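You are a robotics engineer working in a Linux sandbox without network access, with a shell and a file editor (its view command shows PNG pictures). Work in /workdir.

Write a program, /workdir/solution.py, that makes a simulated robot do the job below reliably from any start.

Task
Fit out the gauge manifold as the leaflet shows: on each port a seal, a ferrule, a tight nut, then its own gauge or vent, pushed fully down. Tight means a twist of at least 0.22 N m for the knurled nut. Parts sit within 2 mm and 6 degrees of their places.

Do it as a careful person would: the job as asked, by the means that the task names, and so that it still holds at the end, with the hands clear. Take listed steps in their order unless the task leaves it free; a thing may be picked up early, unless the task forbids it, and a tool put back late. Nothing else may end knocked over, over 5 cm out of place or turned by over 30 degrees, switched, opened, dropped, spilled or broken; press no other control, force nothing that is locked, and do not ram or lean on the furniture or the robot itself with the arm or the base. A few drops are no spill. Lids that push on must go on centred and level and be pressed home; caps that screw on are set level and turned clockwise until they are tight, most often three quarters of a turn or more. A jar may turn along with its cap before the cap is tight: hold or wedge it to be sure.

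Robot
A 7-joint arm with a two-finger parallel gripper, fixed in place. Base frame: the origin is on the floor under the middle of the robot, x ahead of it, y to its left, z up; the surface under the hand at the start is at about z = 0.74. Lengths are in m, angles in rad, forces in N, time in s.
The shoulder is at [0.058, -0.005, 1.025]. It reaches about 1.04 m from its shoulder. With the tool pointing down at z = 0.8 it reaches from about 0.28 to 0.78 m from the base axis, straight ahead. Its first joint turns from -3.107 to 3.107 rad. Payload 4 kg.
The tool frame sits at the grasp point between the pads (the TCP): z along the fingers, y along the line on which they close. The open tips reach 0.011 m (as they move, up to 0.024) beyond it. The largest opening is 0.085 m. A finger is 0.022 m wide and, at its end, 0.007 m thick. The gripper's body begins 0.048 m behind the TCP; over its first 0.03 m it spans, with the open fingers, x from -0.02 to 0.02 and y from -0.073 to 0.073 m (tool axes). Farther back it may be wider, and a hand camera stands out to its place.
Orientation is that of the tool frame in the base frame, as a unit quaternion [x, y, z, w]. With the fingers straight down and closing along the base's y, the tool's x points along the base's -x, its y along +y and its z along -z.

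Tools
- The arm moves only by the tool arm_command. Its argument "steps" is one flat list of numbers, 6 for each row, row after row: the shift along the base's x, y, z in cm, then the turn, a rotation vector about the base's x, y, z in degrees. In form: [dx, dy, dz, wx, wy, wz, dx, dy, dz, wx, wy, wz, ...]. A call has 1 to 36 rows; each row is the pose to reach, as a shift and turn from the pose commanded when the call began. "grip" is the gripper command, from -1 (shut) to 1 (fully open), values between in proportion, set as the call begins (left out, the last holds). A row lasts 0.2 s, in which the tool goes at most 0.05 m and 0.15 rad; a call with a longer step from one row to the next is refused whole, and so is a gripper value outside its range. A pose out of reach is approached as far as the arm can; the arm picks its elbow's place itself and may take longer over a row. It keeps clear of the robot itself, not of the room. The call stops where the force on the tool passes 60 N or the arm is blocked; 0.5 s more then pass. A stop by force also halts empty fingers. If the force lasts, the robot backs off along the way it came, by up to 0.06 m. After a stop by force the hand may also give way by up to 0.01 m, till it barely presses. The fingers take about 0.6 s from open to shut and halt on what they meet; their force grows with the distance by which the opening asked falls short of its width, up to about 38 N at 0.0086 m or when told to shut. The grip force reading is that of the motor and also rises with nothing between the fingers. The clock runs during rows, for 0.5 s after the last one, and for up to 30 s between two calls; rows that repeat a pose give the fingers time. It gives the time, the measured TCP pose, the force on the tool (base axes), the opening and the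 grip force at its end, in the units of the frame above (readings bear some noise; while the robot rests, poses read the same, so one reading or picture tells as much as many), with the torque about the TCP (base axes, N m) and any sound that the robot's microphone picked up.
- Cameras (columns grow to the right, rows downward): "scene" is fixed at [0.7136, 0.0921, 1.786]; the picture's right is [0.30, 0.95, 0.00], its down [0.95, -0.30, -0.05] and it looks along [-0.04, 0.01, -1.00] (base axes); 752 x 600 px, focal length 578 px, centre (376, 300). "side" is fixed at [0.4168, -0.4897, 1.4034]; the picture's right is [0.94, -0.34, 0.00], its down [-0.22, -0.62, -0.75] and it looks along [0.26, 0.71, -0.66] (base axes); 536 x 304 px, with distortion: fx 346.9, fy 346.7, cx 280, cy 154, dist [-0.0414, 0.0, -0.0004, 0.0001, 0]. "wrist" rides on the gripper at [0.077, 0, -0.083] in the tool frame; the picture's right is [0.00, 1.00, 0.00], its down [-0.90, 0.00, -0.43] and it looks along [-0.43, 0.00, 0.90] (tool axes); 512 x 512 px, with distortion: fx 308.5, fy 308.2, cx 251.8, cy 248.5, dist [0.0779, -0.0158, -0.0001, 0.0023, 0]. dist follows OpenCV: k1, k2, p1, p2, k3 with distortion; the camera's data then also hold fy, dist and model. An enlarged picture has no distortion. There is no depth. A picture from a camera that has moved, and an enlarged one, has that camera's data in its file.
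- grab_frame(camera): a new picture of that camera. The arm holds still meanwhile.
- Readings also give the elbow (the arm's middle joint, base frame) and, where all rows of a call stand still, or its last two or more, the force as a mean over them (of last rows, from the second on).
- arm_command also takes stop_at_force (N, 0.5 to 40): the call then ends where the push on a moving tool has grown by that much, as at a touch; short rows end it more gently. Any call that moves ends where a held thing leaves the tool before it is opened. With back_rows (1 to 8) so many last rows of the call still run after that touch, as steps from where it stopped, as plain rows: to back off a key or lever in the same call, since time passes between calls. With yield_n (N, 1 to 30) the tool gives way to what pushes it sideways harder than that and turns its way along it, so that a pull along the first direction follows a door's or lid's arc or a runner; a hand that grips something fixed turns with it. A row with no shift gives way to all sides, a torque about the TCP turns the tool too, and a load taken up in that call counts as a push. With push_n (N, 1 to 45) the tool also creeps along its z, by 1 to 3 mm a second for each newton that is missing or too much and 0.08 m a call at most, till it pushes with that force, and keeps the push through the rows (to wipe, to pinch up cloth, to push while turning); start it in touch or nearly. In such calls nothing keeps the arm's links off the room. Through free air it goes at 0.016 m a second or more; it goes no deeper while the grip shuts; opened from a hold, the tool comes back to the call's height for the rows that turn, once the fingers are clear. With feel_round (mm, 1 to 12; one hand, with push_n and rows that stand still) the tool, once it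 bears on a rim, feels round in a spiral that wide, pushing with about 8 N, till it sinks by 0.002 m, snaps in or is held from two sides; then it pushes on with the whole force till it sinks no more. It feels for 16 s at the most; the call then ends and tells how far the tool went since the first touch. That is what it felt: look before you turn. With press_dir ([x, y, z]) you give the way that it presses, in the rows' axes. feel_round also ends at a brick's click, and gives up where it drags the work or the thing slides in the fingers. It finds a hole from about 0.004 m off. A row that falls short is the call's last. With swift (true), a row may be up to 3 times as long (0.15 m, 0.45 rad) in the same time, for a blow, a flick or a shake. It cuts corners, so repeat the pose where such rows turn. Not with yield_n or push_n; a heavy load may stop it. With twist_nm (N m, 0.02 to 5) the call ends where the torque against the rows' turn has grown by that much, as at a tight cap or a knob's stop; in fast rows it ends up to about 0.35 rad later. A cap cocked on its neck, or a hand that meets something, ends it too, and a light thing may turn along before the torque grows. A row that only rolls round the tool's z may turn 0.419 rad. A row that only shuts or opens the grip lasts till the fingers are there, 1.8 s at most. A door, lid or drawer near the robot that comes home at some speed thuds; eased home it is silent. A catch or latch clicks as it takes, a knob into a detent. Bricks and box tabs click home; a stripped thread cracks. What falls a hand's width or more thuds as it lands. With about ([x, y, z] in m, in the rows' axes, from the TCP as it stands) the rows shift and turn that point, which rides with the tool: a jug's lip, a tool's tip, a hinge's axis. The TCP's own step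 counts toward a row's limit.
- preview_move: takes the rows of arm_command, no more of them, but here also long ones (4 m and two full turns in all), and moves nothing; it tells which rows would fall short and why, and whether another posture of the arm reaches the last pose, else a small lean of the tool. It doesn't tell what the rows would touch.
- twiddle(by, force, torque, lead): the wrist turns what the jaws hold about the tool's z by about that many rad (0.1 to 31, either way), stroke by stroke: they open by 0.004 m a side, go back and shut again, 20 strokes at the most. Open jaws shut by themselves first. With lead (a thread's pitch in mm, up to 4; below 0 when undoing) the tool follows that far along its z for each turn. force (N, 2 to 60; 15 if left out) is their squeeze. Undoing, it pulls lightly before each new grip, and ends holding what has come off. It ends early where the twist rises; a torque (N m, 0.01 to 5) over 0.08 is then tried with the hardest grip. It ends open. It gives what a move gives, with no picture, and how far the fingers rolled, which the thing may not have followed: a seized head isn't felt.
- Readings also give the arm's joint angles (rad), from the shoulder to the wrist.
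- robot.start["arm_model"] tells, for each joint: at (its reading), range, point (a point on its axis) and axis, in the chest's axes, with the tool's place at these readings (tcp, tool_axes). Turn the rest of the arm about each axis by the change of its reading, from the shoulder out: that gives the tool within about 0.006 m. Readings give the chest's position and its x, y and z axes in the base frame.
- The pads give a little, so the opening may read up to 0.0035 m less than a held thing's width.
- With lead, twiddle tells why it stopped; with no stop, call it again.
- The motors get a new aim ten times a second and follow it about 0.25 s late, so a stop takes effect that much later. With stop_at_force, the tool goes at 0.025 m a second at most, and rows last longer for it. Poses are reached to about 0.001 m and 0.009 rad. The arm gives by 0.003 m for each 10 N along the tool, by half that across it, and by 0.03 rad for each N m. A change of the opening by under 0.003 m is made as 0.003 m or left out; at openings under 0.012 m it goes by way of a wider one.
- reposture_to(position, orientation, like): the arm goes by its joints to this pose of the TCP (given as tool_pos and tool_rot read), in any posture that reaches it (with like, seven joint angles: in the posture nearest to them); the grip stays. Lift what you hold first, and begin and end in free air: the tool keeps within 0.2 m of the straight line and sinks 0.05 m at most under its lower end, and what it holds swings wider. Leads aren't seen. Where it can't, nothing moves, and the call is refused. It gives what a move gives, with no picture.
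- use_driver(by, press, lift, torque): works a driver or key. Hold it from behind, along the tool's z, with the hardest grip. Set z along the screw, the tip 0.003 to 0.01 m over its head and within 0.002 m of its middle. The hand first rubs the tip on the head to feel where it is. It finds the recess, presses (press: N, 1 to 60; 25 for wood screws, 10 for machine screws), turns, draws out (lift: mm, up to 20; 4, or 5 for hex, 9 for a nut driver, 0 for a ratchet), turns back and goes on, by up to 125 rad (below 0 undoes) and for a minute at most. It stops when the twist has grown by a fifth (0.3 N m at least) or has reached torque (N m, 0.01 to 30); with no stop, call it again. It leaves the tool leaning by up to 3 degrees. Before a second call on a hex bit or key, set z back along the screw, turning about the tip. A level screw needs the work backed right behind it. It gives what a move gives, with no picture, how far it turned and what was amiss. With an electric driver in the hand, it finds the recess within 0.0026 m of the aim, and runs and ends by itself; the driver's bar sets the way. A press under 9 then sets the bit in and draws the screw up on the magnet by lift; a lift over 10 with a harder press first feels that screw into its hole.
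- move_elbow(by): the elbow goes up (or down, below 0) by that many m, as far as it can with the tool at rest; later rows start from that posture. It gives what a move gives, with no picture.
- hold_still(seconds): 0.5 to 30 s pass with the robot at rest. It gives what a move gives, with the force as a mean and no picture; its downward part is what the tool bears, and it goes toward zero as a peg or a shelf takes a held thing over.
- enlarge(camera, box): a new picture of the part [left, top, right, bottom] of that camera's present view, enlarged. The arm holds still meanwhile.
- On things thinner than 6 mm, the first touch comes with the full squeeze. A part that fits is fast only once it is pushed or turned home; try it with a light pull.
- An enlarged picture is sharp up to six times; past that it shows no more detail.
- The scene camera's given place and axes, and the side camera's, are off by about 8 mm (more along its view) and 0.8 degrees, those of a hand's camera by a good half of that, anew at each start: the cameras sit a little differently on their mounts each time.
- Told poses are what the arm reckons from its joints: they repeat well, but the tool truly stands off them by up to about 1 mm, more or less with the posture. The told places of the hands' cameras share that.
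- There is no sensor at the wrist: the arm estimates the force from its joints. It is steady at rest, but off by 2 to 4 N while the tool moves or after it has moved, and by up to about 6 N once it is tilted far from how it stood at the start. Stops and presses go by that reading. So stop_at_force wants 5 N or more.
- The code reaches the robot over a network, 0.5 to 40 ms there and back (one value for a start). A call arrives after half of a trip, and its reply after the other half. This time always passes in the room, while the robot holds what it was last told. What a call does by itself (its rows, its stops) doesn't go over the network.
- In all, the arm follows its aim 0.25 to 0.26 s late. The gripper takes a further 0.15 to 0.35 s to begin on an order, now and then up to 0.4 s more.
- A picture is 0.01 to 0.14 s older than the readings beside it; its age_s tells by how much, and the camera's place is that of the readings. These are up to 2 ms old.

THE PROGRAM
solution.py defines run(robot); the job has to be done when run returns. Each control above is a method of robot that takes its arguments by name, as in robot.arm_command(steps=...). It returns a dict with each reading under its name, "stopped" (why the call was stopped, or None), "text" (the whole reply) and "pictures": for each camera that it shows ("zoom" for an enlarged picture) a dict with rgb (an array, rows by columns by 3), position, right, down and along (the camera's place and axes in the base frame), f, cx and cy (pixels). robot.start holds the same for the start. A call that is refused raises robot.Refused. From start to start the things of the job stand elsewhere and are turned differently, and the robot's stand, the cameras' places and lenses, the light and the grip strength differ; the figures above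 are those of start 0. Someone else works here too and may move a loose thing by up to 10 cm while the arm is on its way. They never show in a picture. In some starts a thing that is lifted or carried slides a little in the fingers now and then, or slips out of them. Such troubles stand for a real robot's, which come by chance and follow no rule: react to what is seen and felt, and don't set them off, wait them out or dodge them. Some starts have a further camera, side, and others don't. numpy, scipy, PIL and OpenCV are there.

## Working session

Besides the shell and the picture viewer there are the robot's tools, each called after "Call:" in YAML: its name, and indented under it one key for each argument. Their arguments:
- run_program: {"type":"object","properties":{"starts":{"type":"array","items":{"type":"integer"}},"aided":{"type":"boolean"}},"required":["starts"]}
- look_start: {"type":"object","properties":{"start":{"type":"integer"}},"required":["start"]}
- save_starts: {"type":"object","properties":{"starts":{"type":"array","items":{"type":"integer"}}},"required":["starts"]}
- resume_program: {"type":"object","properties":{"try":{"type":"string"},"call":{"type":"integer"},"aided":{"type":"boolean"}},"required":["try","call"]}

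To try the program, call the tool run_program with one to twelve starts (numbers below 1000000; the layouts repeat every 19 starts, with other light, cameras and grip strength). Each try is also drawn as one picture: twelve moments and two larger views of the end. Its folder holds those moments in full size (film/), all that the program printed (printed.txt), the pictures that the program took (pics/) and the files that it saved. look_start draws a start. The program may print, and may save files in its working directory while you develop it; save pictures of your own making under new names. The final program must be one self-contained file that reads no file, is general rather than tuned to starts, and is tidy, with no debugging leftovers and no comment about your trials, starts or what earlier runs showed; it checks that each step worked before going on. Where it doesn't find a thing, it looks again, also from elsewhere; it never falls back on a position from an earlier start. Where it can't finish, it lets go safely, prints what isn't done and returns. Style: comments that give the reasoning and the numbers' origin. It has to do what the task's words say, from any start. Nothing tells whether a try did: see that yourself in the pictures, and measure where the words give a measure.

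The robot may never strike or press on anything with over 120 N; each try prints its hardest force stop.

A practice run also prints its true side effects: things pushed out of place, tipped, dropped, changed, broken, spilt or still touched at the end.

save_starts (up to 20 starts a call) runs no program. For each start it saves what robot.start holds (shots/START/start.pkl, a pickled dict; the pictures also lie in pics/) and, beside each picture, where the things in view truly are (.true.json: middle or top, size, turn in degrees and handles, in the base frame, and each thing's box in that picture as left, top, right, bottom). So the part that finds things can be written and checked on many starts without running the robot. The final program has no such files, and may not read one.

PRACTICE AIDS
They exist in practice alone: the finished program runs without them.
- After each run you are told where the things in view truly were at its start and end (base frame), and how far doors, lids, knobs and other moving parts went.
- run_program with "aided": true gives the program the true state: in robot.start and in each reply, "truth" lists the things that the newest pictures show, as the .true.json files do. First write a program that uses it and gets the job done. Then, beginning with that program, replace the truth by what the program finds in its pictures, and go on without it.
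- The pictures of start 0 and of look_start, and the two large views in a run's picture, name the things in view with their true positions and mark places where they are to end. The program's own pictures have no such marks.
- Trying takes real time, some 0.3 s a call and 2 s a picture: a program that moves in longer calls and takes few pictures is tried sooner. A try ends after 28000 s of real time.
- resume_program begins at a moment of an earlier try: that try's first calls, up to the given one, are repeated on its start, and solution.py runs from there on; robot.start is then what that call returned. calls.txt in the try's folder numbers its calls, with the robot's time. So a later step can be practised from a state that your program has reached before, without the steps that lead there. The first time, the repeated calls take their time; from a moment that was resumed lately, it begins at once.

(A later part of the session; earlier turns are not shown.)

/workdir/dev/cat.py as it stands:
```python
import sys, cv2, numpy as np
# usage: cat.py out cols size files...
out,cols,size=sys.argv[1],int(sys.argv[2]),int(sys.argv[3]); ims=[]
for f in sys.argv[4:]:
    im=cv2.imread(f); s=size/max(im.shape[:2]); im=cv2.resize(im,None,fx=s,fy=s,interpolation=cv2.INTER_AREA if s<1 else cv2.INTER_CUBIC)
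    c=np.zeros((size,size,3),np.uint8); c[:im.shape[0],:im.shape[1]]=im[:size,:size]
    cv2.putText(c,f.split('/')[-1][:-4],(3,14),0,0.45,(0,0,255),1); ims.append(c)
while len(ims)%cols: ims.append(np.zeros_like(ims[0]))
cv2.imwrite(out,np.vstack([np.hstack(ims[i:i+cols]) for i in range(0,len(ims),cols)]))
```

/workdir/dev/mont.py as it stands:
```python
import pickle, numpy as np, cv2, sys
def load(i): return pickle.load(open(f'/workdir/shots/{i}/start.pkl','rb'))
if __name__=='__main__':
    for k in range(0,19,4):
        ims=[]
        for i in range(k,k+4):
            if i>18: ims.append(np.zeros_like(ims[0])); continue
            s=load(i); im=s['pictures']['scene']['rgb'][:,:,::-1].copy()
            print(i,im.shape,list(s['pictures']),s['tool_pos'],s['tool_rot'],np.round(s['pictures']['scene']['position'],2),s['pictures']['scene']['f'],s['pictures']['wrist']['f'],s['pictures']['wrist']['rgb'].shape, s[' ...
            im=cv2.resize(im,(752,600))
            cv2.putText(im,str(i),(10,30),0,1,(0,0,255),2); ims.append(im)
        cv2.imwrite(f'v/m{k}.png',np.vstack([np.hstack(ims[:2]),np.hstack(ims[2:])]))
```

View /workdir/start0/pics/000_scene.png

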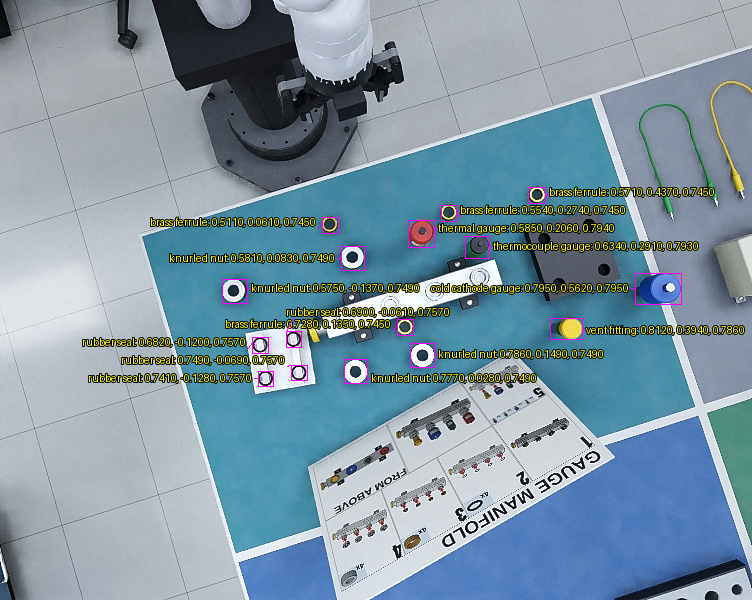

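```bash
cd /workdir; python3 dev/mont.py | cut -c1-220; ls v | head -50
```

```text
0 (600, 752, 3) ['scene', 'wrist', 'side'] [0.4336, 0.1299, 1.0785] [-0.001, 1.0, 0.0, -0.001] [0.71 0.09 1.79] 577.8 308.5 (512, 512, 3) [-0.382, 0.347, -1.007, 1.499, 0.293, 1.457, 2.513]
1 (600, 752, 3) ['scene', 'wrist', 'side'] [0.4355, 0.1486, 1.0811] [0.0, 1.0, 0.0, 0.001] [0.63 0.18 1.81] 597.7 308.5 (512, 512, 3) [-0.37, 0.407, -1.112, 1.468, 0.365, 1.489, 2.405]
2 (600, 752, 3) ['scene', 'wrist', 'side'] [0.5369, -0.0838, 1.018] [-0.001, 1.0, 0.0, 0.0] [0.35 0.34 1.82] 667.7 308.5 (512, 512, 3) [0.298, 0.508, 0.78, 1.4, -0.356, 1.377, -2.655]
3 (600, 752, 3) ['scene', 'wrist', 'side'] [-0.0249, -0.3754, 1.0636] [-0.001, 1.0, 0.0, 0.0] [ 0.28 -0.13  1.86] 619.1 308.5 (512, 512, 3) [-1.777, 0.185, 0.024, 1.595, -0.005, 1.363, -1.339]
4 (600, 752, 3) ['scene', 'wrist', 'side'] [0.4517, -0.0845, 1.0517] [0.0, 1.0, 0.0, 0.0] [0.29 0.29 1.78] 605.1 308.5 (512, 512, 3) [0.168, 0.237, 0.492, 1.592, -0.113, 1.342, -2.803]
5 (600, 752, 3) ['scene', 'wrist', 'side'] [0.44, -0.1346, 1.0827] [0.0, 1.0, 0.0, 0.001] [0.31 0.17 1.83] 785.3 308.5 (512, 512, 3) [-0.019, 0.222, 0.417, 1.501, -0.091, 1.436, -2.702]
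6 (600, 752, 3) ['scene', 'wrist', 'side'] [0.4428, 0.1246, 1.064] [0.001, 1.0, 0.001, 0.0] [0.66 0.08 1.78] 639.6 308.5 (512, 512, 3) [-0.443, 0.422, -1.122, 1.517, 0.379, 1.443, 2.449]
7 (600, 752, 3) ['scene', 'wrist', 'side'] [0.4124, 0.2034, 1.1052] [0.001, 1.0, 0.0, 0.0] [0.65 0.3  2.19] 824.2 308.5 (512, 512, 3) [0.122, 0.267, -0.543, 1.398, 0.136, 1.513, 2.485]
8 (600, 752, 3) ['scene', 'wrist', 'side'] [0.2964, -0.3512, 1.0455] [-0.002, 1.0, 0.0, 0.0] [0.46 0.06 1.81] 631.6 308.5 (512, 512, 3) [-0.981, 0.284, 0.002, 1.524, 0.0, 1.335, -2.155]
9 (600, 752, 3) ['scene', 'wrist', 'side'] [0.4563, -0.0591, 1.0899] [0.0, 1.0, 0.003, 0.001] [0.35 0.27 1.77] 756.2 308.5 (512, 512, 3) [2.075, -0.738, 1.382, 1.504, 0.733, 1.744, 2.541]
10 (600, 752, 3) ['scene', 'wrist', 'side'] [0.4839, 0.0026, 1.0348] [0.001, 1.0, 0.0, 0.0] [0.7  0.11 1.87] 568.3 308.5 (512, 512, 3) [-0.709, 0.515, -1.131, 1.524, 0.468, 1.403, 2.688]
11 (600, 752, 3) ['scene', 'wrist', 'side'] [0.2746, -0.3685, 1.0661] [0.0, 1.0, 0.001, 0.0] [ 0.22 -0.13  1.83] 795.2 308.5 (512, 512, 3) [-1.044, 0.281, 0.003, 1.459, -0.002, 1.401, -2.094]
12 (600, 752, 3) ['scene', 'wrist', 'side'] [0.4599, 0.0144, 1.0618] [0.0, 1.0, 0.0, 0.001] [0.21 0.39 1.8 ] 607.4 308.5 (512, 512, 3) [-0.813, 0.744, -1.658, 1.529, 0.745, 1.66, 2.347]
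13 (600, 752, 3) ['scene', 'wrist', 'side'] [0.349, -0.2994, 1.0854] [0.0, 1.0, 0.0, 0.0] [ 0.31 -0.09  1.8 ] 824.2 308.5 (512, 512, 3) [-0.799, 0.25, 0.007, 1.442, -0.002, 1.45, -2.335]
14 (600, 752, 3) ['scene', 'wrist', 'side'] [0.4207, 0.2222, 1.0813] [0.001, 1.0, 0.001, 0.0] [ 0.38 -0.18  1.74] 552.8 308.5 (512, 512, 3) [0.175, 0.312, -0.527, 1.415, 0.155, 1.454, 2.442]
15 (600, 752, 3) ['scene', 'wrist', 'side'] [0.5072, -0.1949, 1.0492] [0.0, 1.0, 0.0, 0.0] [0.39 0.2  1.84] 739.3 308.5 (512, 512, 3) [-0.035, 0.469, 0.627, 1.306, -0.271, 1.45, -2.501]
16 (600, 752, 3) ['scene', 'wrist', 'side'] [0.4296, 0.1629, 1.0565] [0.0, 1.0, 0.0, -0.001] [0.6  0.23 1.82] 687.7 308.5 (512, 512, 3) [-0.03, 0.286, -0.59, 1.539, 0.161, 1.365, 2.567]
17 (600, 752, 3) ['scene', 'wrist', 'side'] [0.371, -0.2713, 1.0868] [0.001, 1.0, 0.0, 0.0] [0.23 0.2  1.84] 790.4 308.5 (512, 512, 3) [-0.55, 0.239, 0.227, 1.454, -0.054, 1.454, -2.367]
18 (600, 752, 3) ['scene', 'wrist', 'side'] [0.4231, 0.18, 1.0566] [0.0, 1.0, 0.0, -0.001] [0.43 0.22 1.87] 791.9 308.5 (512, 512, 3) [0.005, 0.291, -0.606, 1.536, 0.168, 1.368, 2.517]
a.png
b.png
m0.png
m12.png
m16.png
m4.png
m8.png
```

View /workdir/v/m0.png

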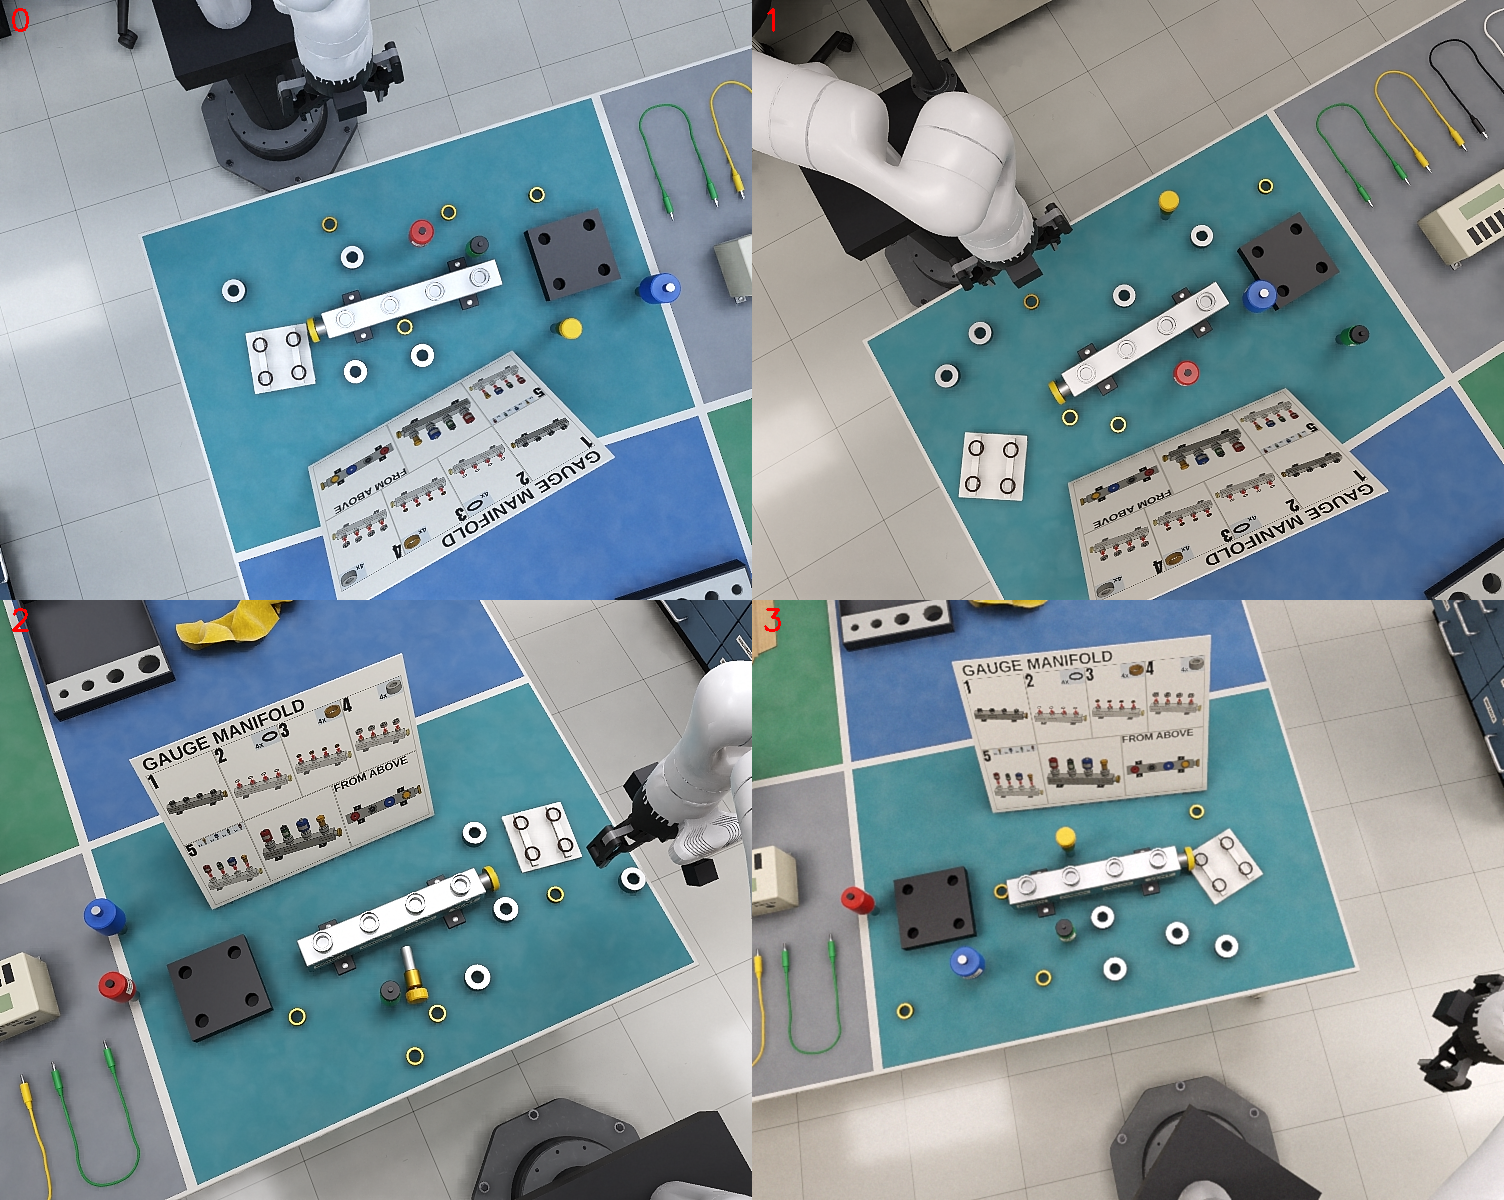

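View /workdir/v/m12.png

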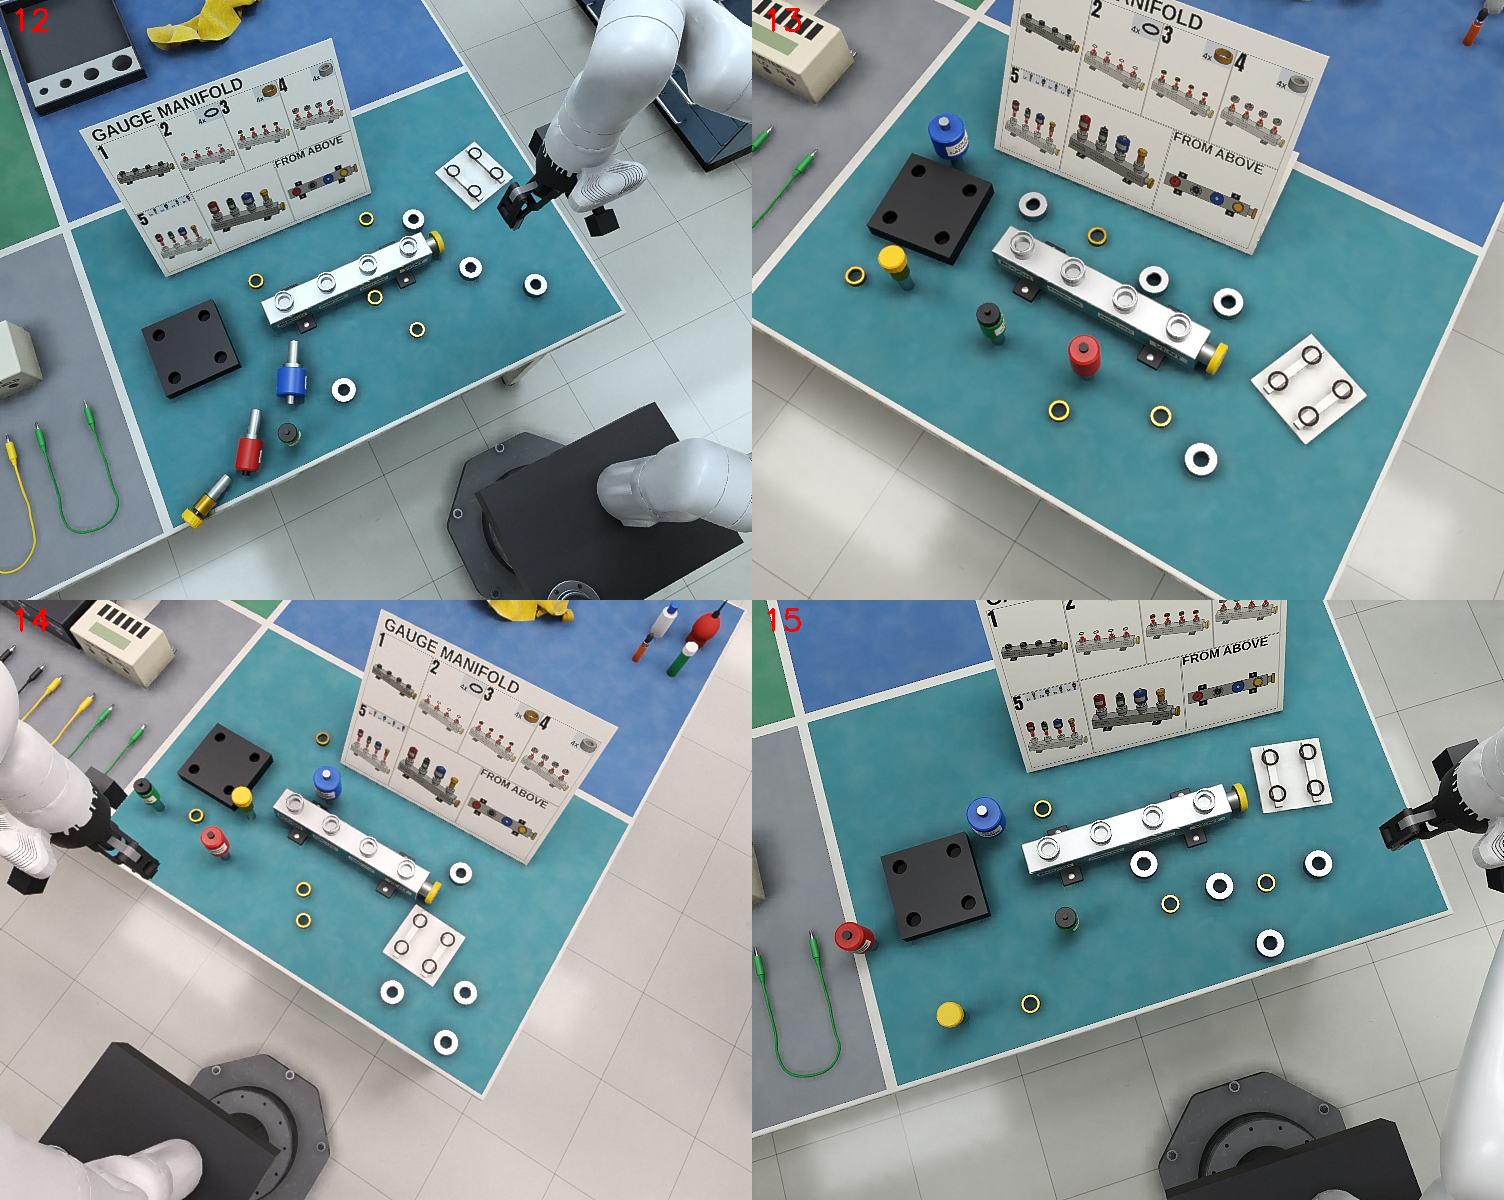

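View /workdir/v/m4.png

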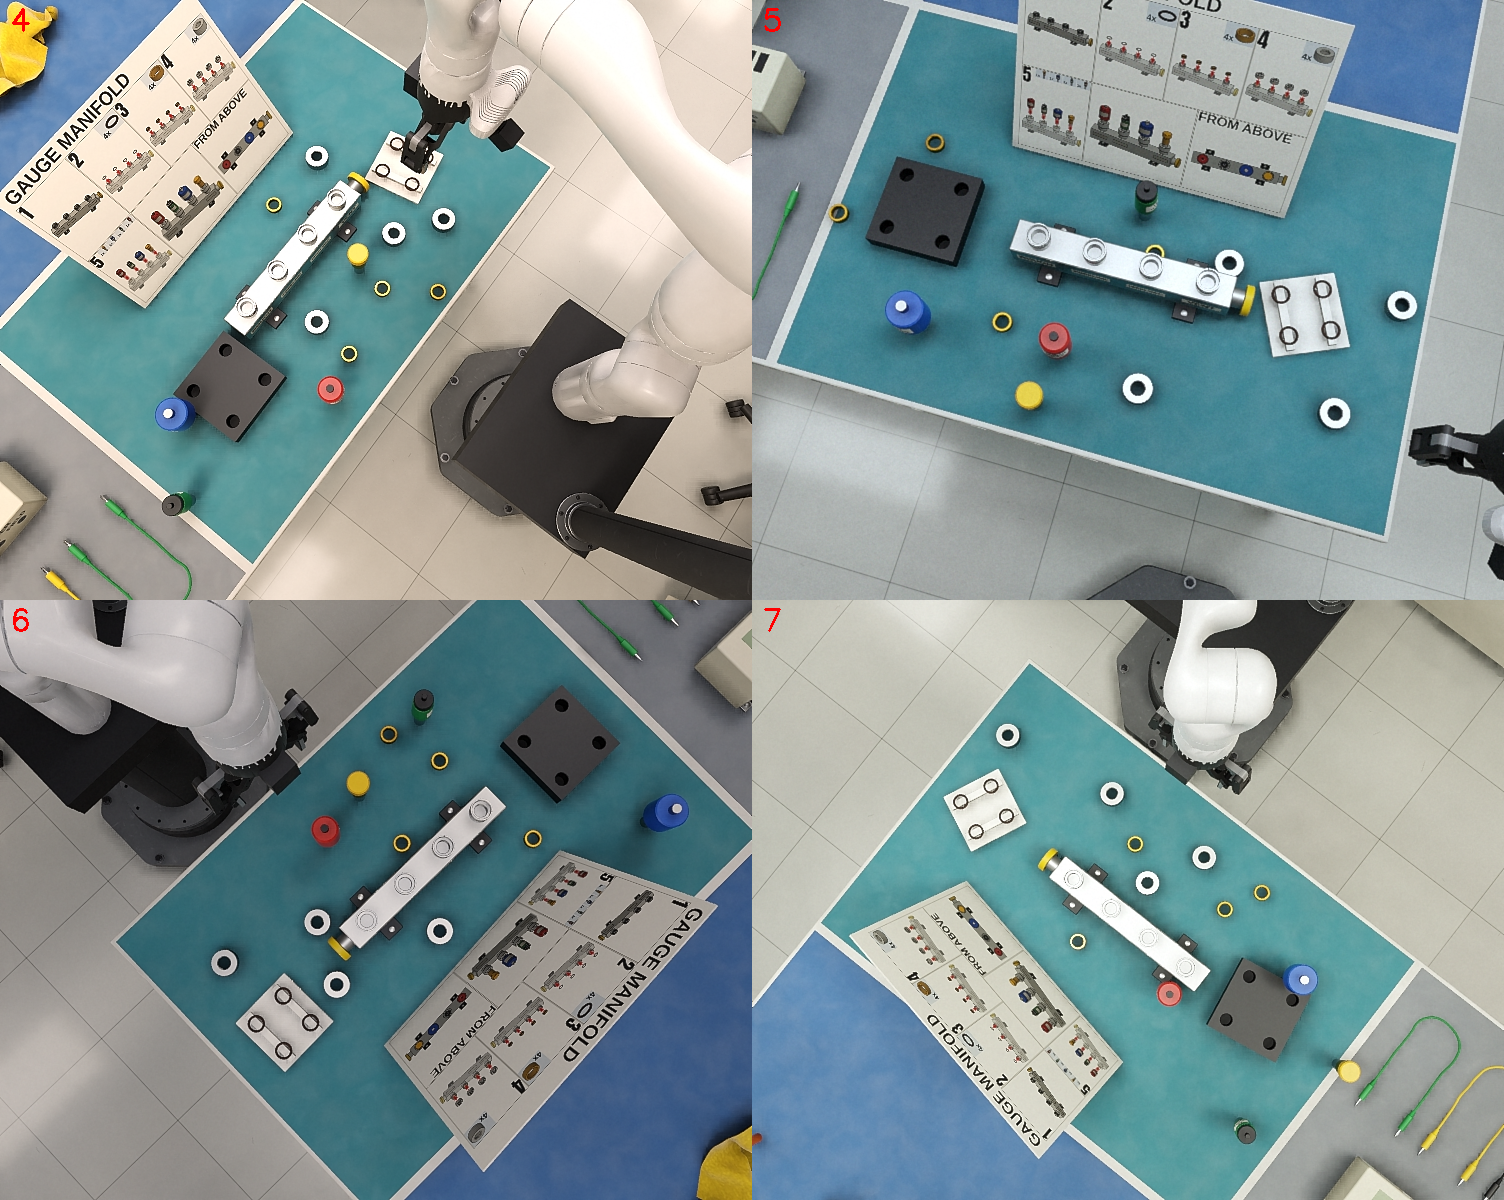

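View /workdir/v/m8.png

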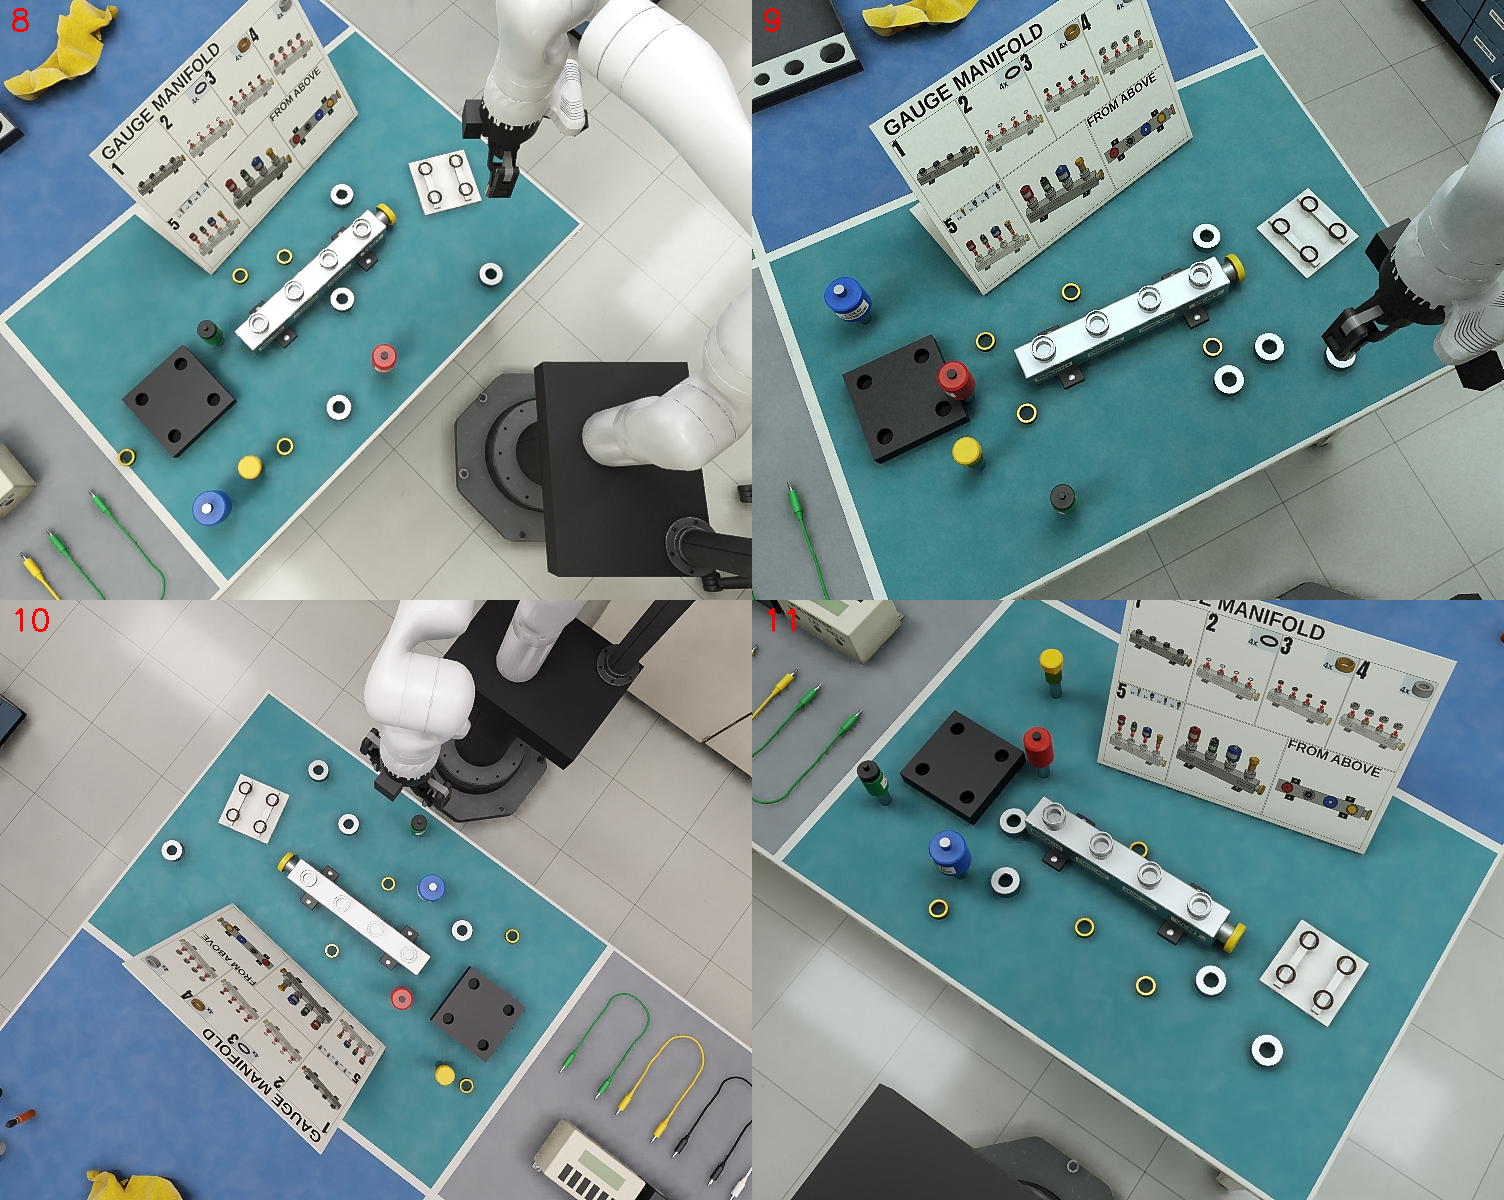

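View /workdir/v/m16.png

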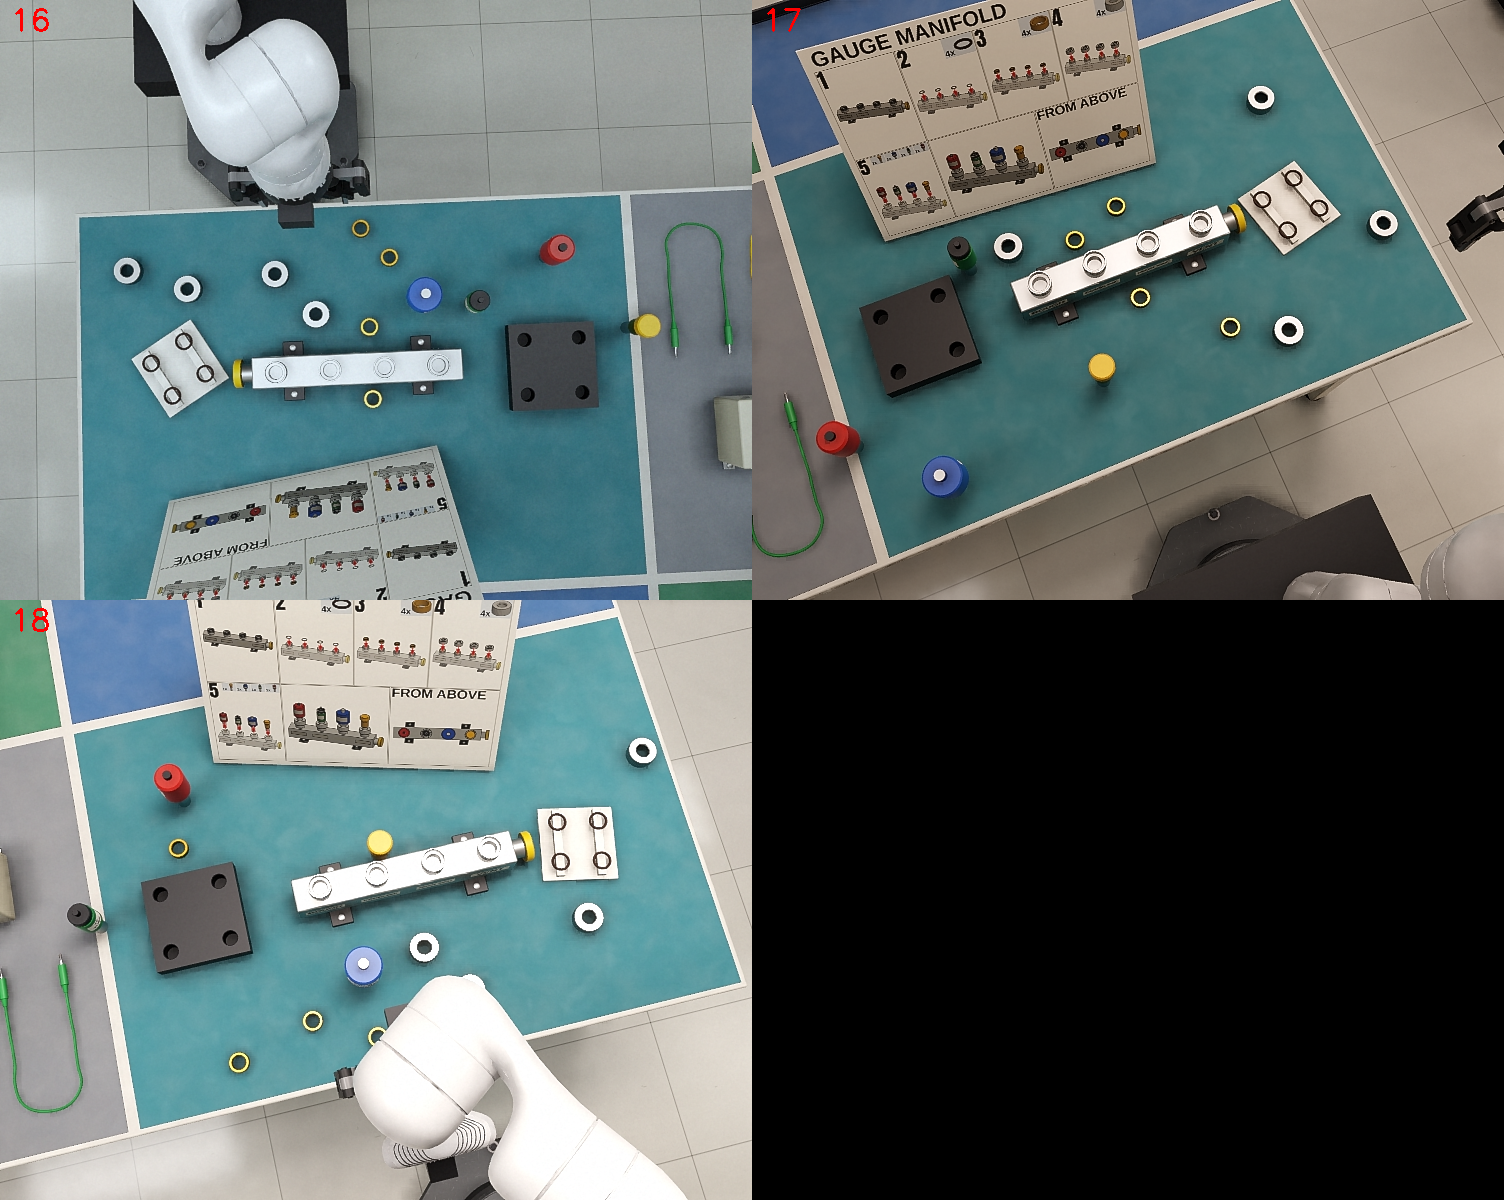

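```bash
cd /workdir; ls runs/008_start0/pics/*.png | wc -l; python3 dev/cat.py v/a.png 6 250 $(ls runs/008_start0/pics/*.png | tail -n +4 | head -30); python3 dev/cat.py v/b.png 5 300 $(ls runs/011_start0/pics/*.png | tail -n 10) $(ls runs/013_start0/pics/*wrist*.png | tail -n 5); python3 -c "
import pickle
for r in ['008','011','013']:
    L=pickle.load(open(f'runs/{r}_start0/log.pkl','rb')); print(r,[(i,p['tag'],p['cam']) for i,p in enumerate(L)])
"
```

```text
22
008 [(0, 'seal held', 'wrist'), (1, 'seal over port', 'wrist'), (2, 'seal on port', 'wrist'), (3, 'seal released', 'wrist'), (4, 'seal in port', 'wrist'), (5, 'ferrule', 'wrist'), (6, 'ferrule held', 'wrist'), (7, 'ferrule over port', 'wrist'), (8, 'ferrule on port', 'wrist'), (9, 'ferrule on port', 'wrist'), (10, 'ferrule in port', 'wrist'), (11, 'nut', 'wrist'), (12, 'nut held', 'wrist'), (13, 'nut over port', 'wrist'), (14, 'nut on port', 'wrist'), (15, 'nut on port', 'wrist'), (16, 'nut on port', 'wrist'), (17, 'nut on port', 'wrist'), (18, 'nut on port', 'wrist')]
011 [(0, '', 'wrist'), (1, '', 'wrist'), (2, '', 'wrist'), (3, '', 'wrist'), (4, '', 'wrist'), (5, '', 'wrist'), (6, 'gauge', 'wrist'), (7, 'gauge', 'wrist'), (8, 'gauge held', 'wrist'), (9, 'gauge held', 'wrist'), (10, 'gauge held', 'wrist'), (11, 'gauge held', 'wrist'), (12, 'gauge held', 'wrist'), (13, 'gauge held', 'wrist'), (14, 'gauge held', 'wrist'), (15, 'gauge held', 'wrist'), (16, 'gauge held', 'wrist'), (17, 'gauge held', 'wrist'), (18, 'gauge held', 'wrist'), (19, 'gauge held', 'wrist'), (20, 'gauge held', 'wrist'), (21, 'gauge held', 'wrist'), (22, 'gauge held', 'wrist'), (23, 'gauge held', 'wrist'), (24, 'gauge held', 'wrist')]
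013 [(0, 'hand', 'scene'), (1, 'hand', 'scene'), (2, 'hand', 'scene'), (3, 'hand', 'scene'), (4, 'survey', 'wrist'), (5, 'survey', 'wrist'), (6, 'survey', 'wrist'), (7, 'survey', 'wrist'), (8, 'leaflet', 'wrist'), (9, 'leaflet', 'wrist'), (10, 'rack', 'wrist')]
```

View /workdir/v/a.png

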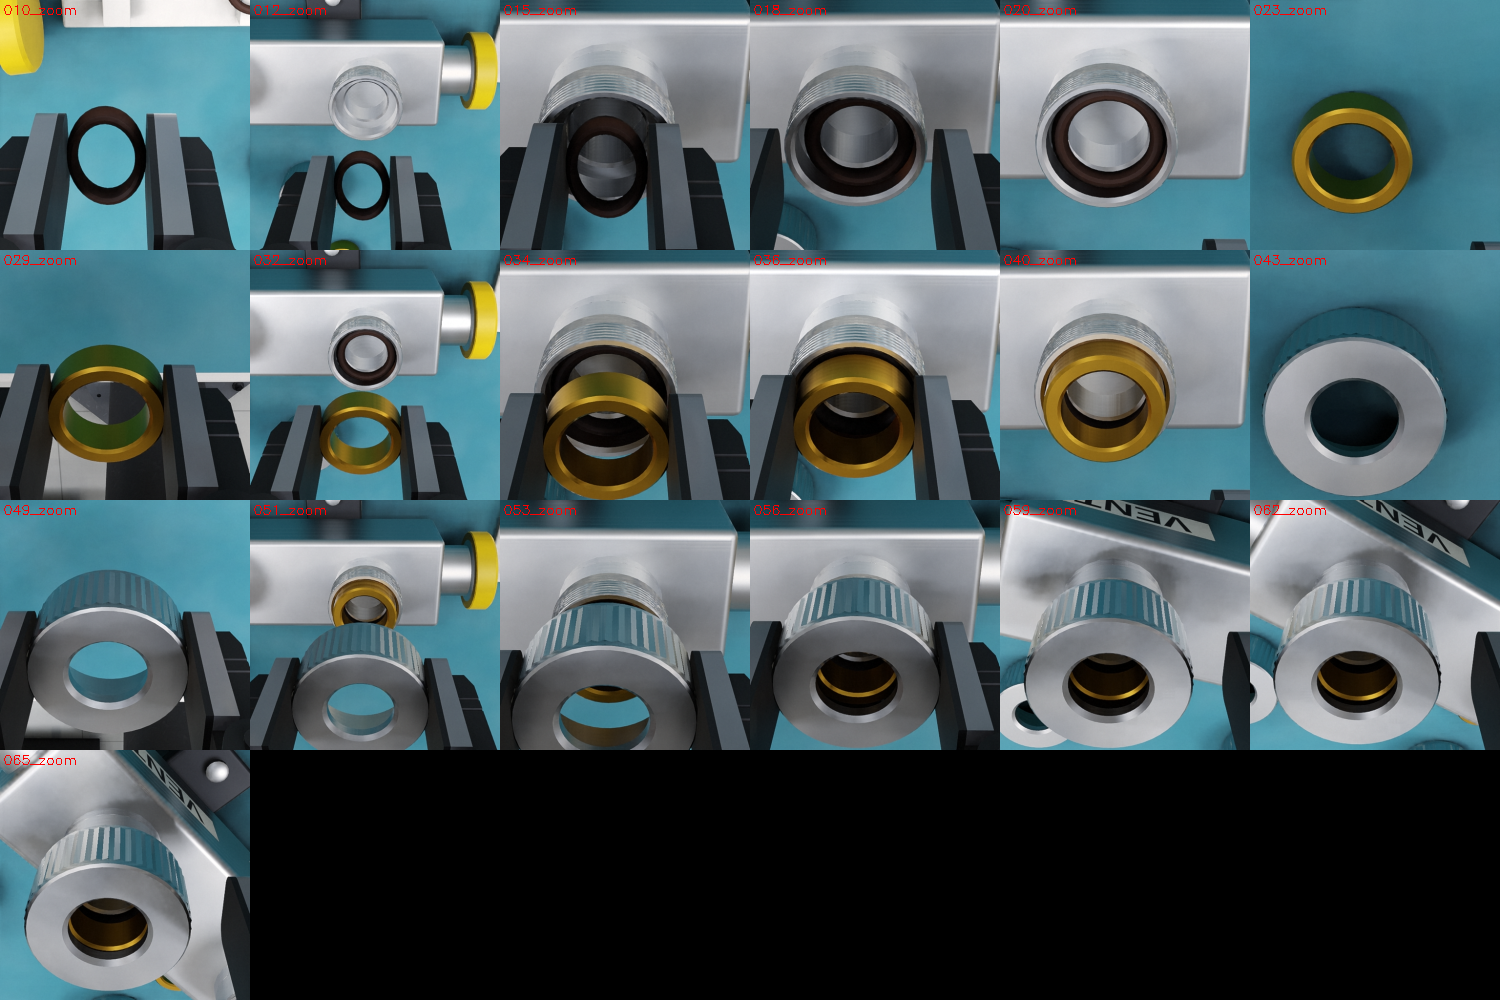

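View /workdir/v/b.png

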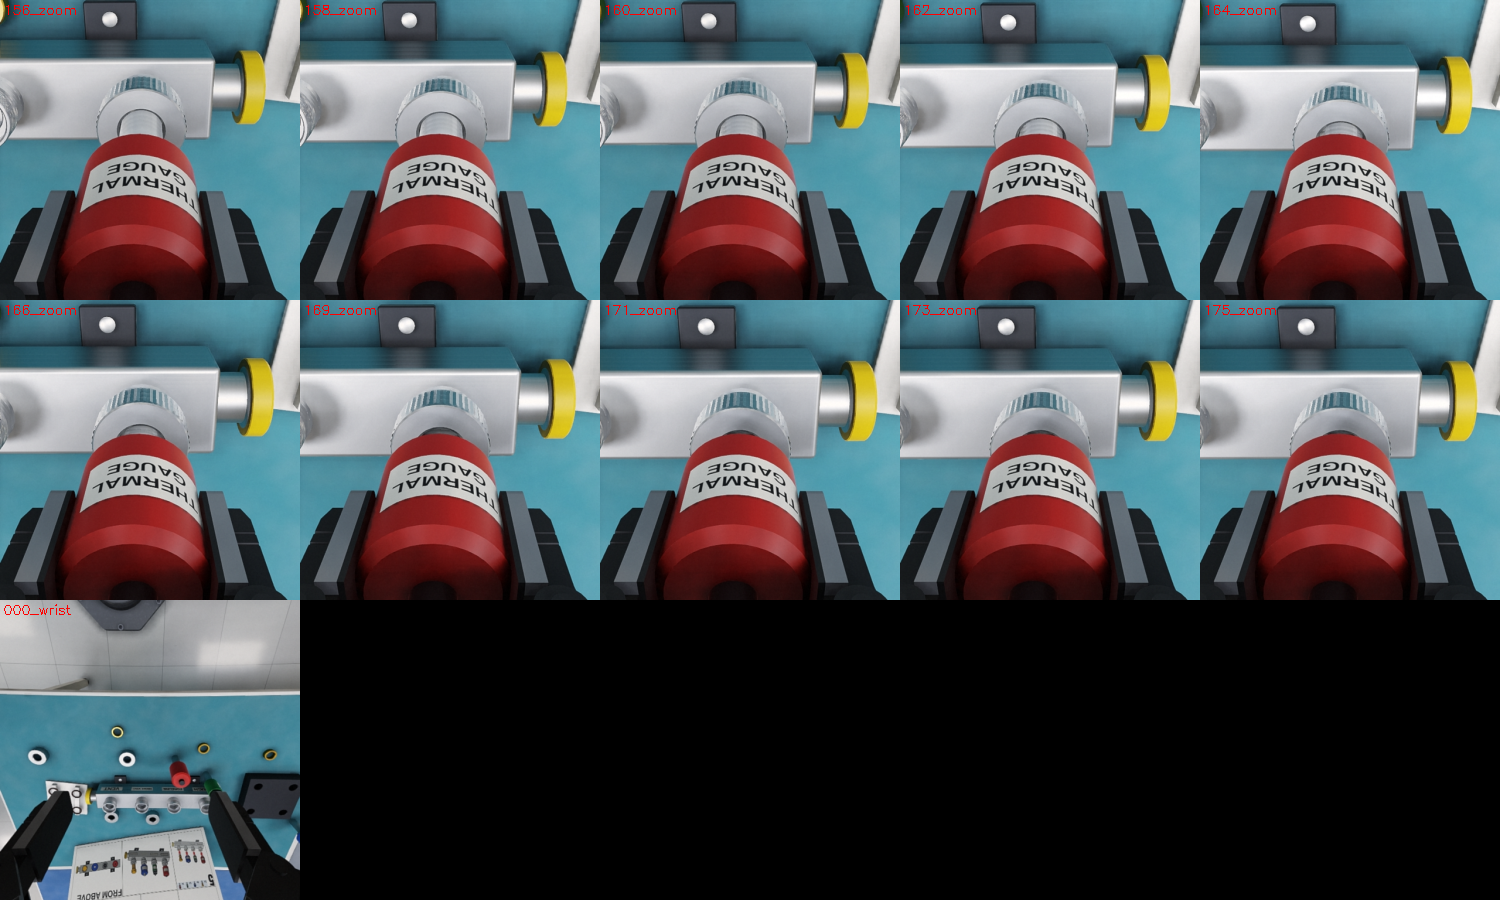

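```bash
cd /workdir; python3 -c "
import pickle,cv2,numpy as np
L=pickle.load(open('runs/013_start0/log.pkl','rb'))
ims=[L[i]['rgb'][:,:,::-1] for i in (4,5,6,7,8,9)]
for i in (4,5,6,7,8,9): print(L[i]['tool_pos'],L[i]['position'],L[i]['f'])
cv2.imwrite('v/a.png',np.vstack([np.hstack(ims[:3]),np.hstack(ims[3:])]))
"; sed -n 1,12p runs/013_start0/calls.txt | cut -c1-200
```

```text
[0.5501, -0.1004, 1.0001] [ 0.5833 -0.1068  1.1079] 321.5
[0.5497, 0.1511, 0.9999] [0.5827 0.1603 1.1076] 321.5
[0.5499, 0.3998, 0.9998] [0.5765 0.4199 1.1081] 321.5
[0.5507, 0.1501, 1.1508] [0.5834 0.1585 1.2589] 321.5
[0.6004, -0.2498, 0.8997] [ 0.5603 -0.2833  1.0006] 321.5
[0.7807, -0.2492, 0.8997] [ 0.7496 -0.2918  1.0005] 321.5
1 3.0 s arm_command
2 6.5 s arm_command
3 10.1 s arm_command
4 10.8 s arm_command
5 10.9 s enlarge
6 12.0 s arm_command
7 12.0 s enlarge
8 13.3 s arm_command
9 13.3 s enlarge
10 16.7 s arm_command
11 16.7 s enlarge
12 20.0 s arm_command
```

View /workdir/v/a.png

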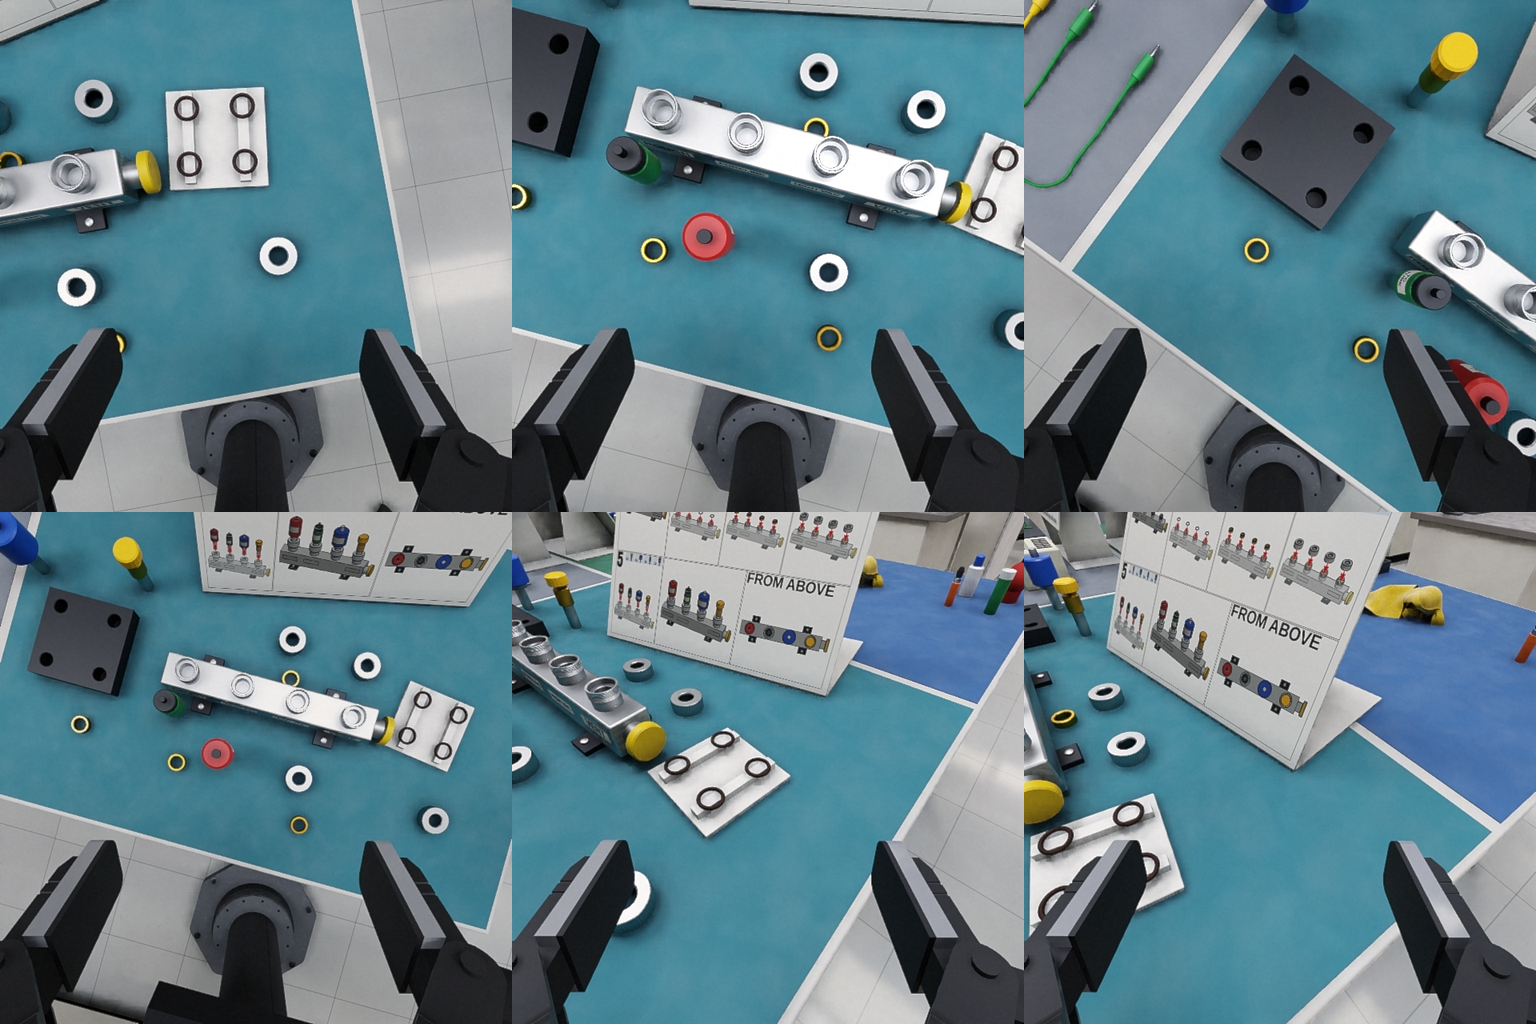

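Call:
save_starts:
  starts: [19,20,21,22,23,24,25,26,27,28,29,30,31,32,33,34,35,36,37]

```text
shots/19: start.pkl, pics/000_scene.true.json, pics/000_wrist.true.json, pics/000_side.true.json
shots/20: start.pkl, pics/000_scene.true.json, pics/000_wrist.true.json, pics/000_side.true.json
shots/21: start.pkl, pics/000_scene.true.json, pics/000_wrist.true.json, pics/000_side.true.json
shots/22: start.pkl, pics/000_scene.true.json, pics/000_wrist.true.json, pics/000_side.true.json
shots/23: start.pkl, pics/000_scene.true.json, pics/000_wrist.true.json, pics/000_side.true.json
shots/24: start.pkl, pics/000_scene.true.json, pics/000_wrist.true.json, pics/000_side.true.json
shots/25: start.pkl, pics/000_scene.true.json, pics/000_wrist.true.json, pics/000_side.true.json
shots/26: start.pkl, pics/000_scene.true.json, pics/000_wrist.true.json, pics/000_side.true.json
shots/27: start.pkl, pics/000_scene.true.json, pics/000_wrist.true.json, pics/000_side.true.json
shots/28: start.pkl, pics/000_scene.true.json, pics/000_wrist.true.json, pics/000_side.true.json
shots/29: start.pkl, pics/000_scene.true.json, pics/000_wrist.true.json, pics/000_side.true.json
shots/30: start.pkl, pics/000_scene.true.json, pics/000_wrist.true.json, pics/000_side.true.json
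shots/31: start.pkl, pics/000_scene.true.json, pics/000_wrist.true.json, pics/000_side.true.json
shots/32: start.pkl, pics/000_scene.true.json, pics/000_wrist.true.json, pics/000_side.true.json
shots/33: start.pkl, pics/000_scene.true.json, pics/000_wrist.true.json, pics/000_side.true.json
shots/34: start.pkl, pics/000_scene.true.json, pics/000_wrist.true.json, pics/000_side.true.json
shots/35: start.pkl, pics/000_scene.true.json, pics/000_wrist.true.json, pics/000_side.true.json
shots/36: start.pkl, pics/000_scene.true.json, pics/000_wrist.true.json, pics/000_side.true.json
shots/37: start.pkl, pics/000_scene.true.json, pics/000_wrist.true.json, pics/000_side.true.json
```

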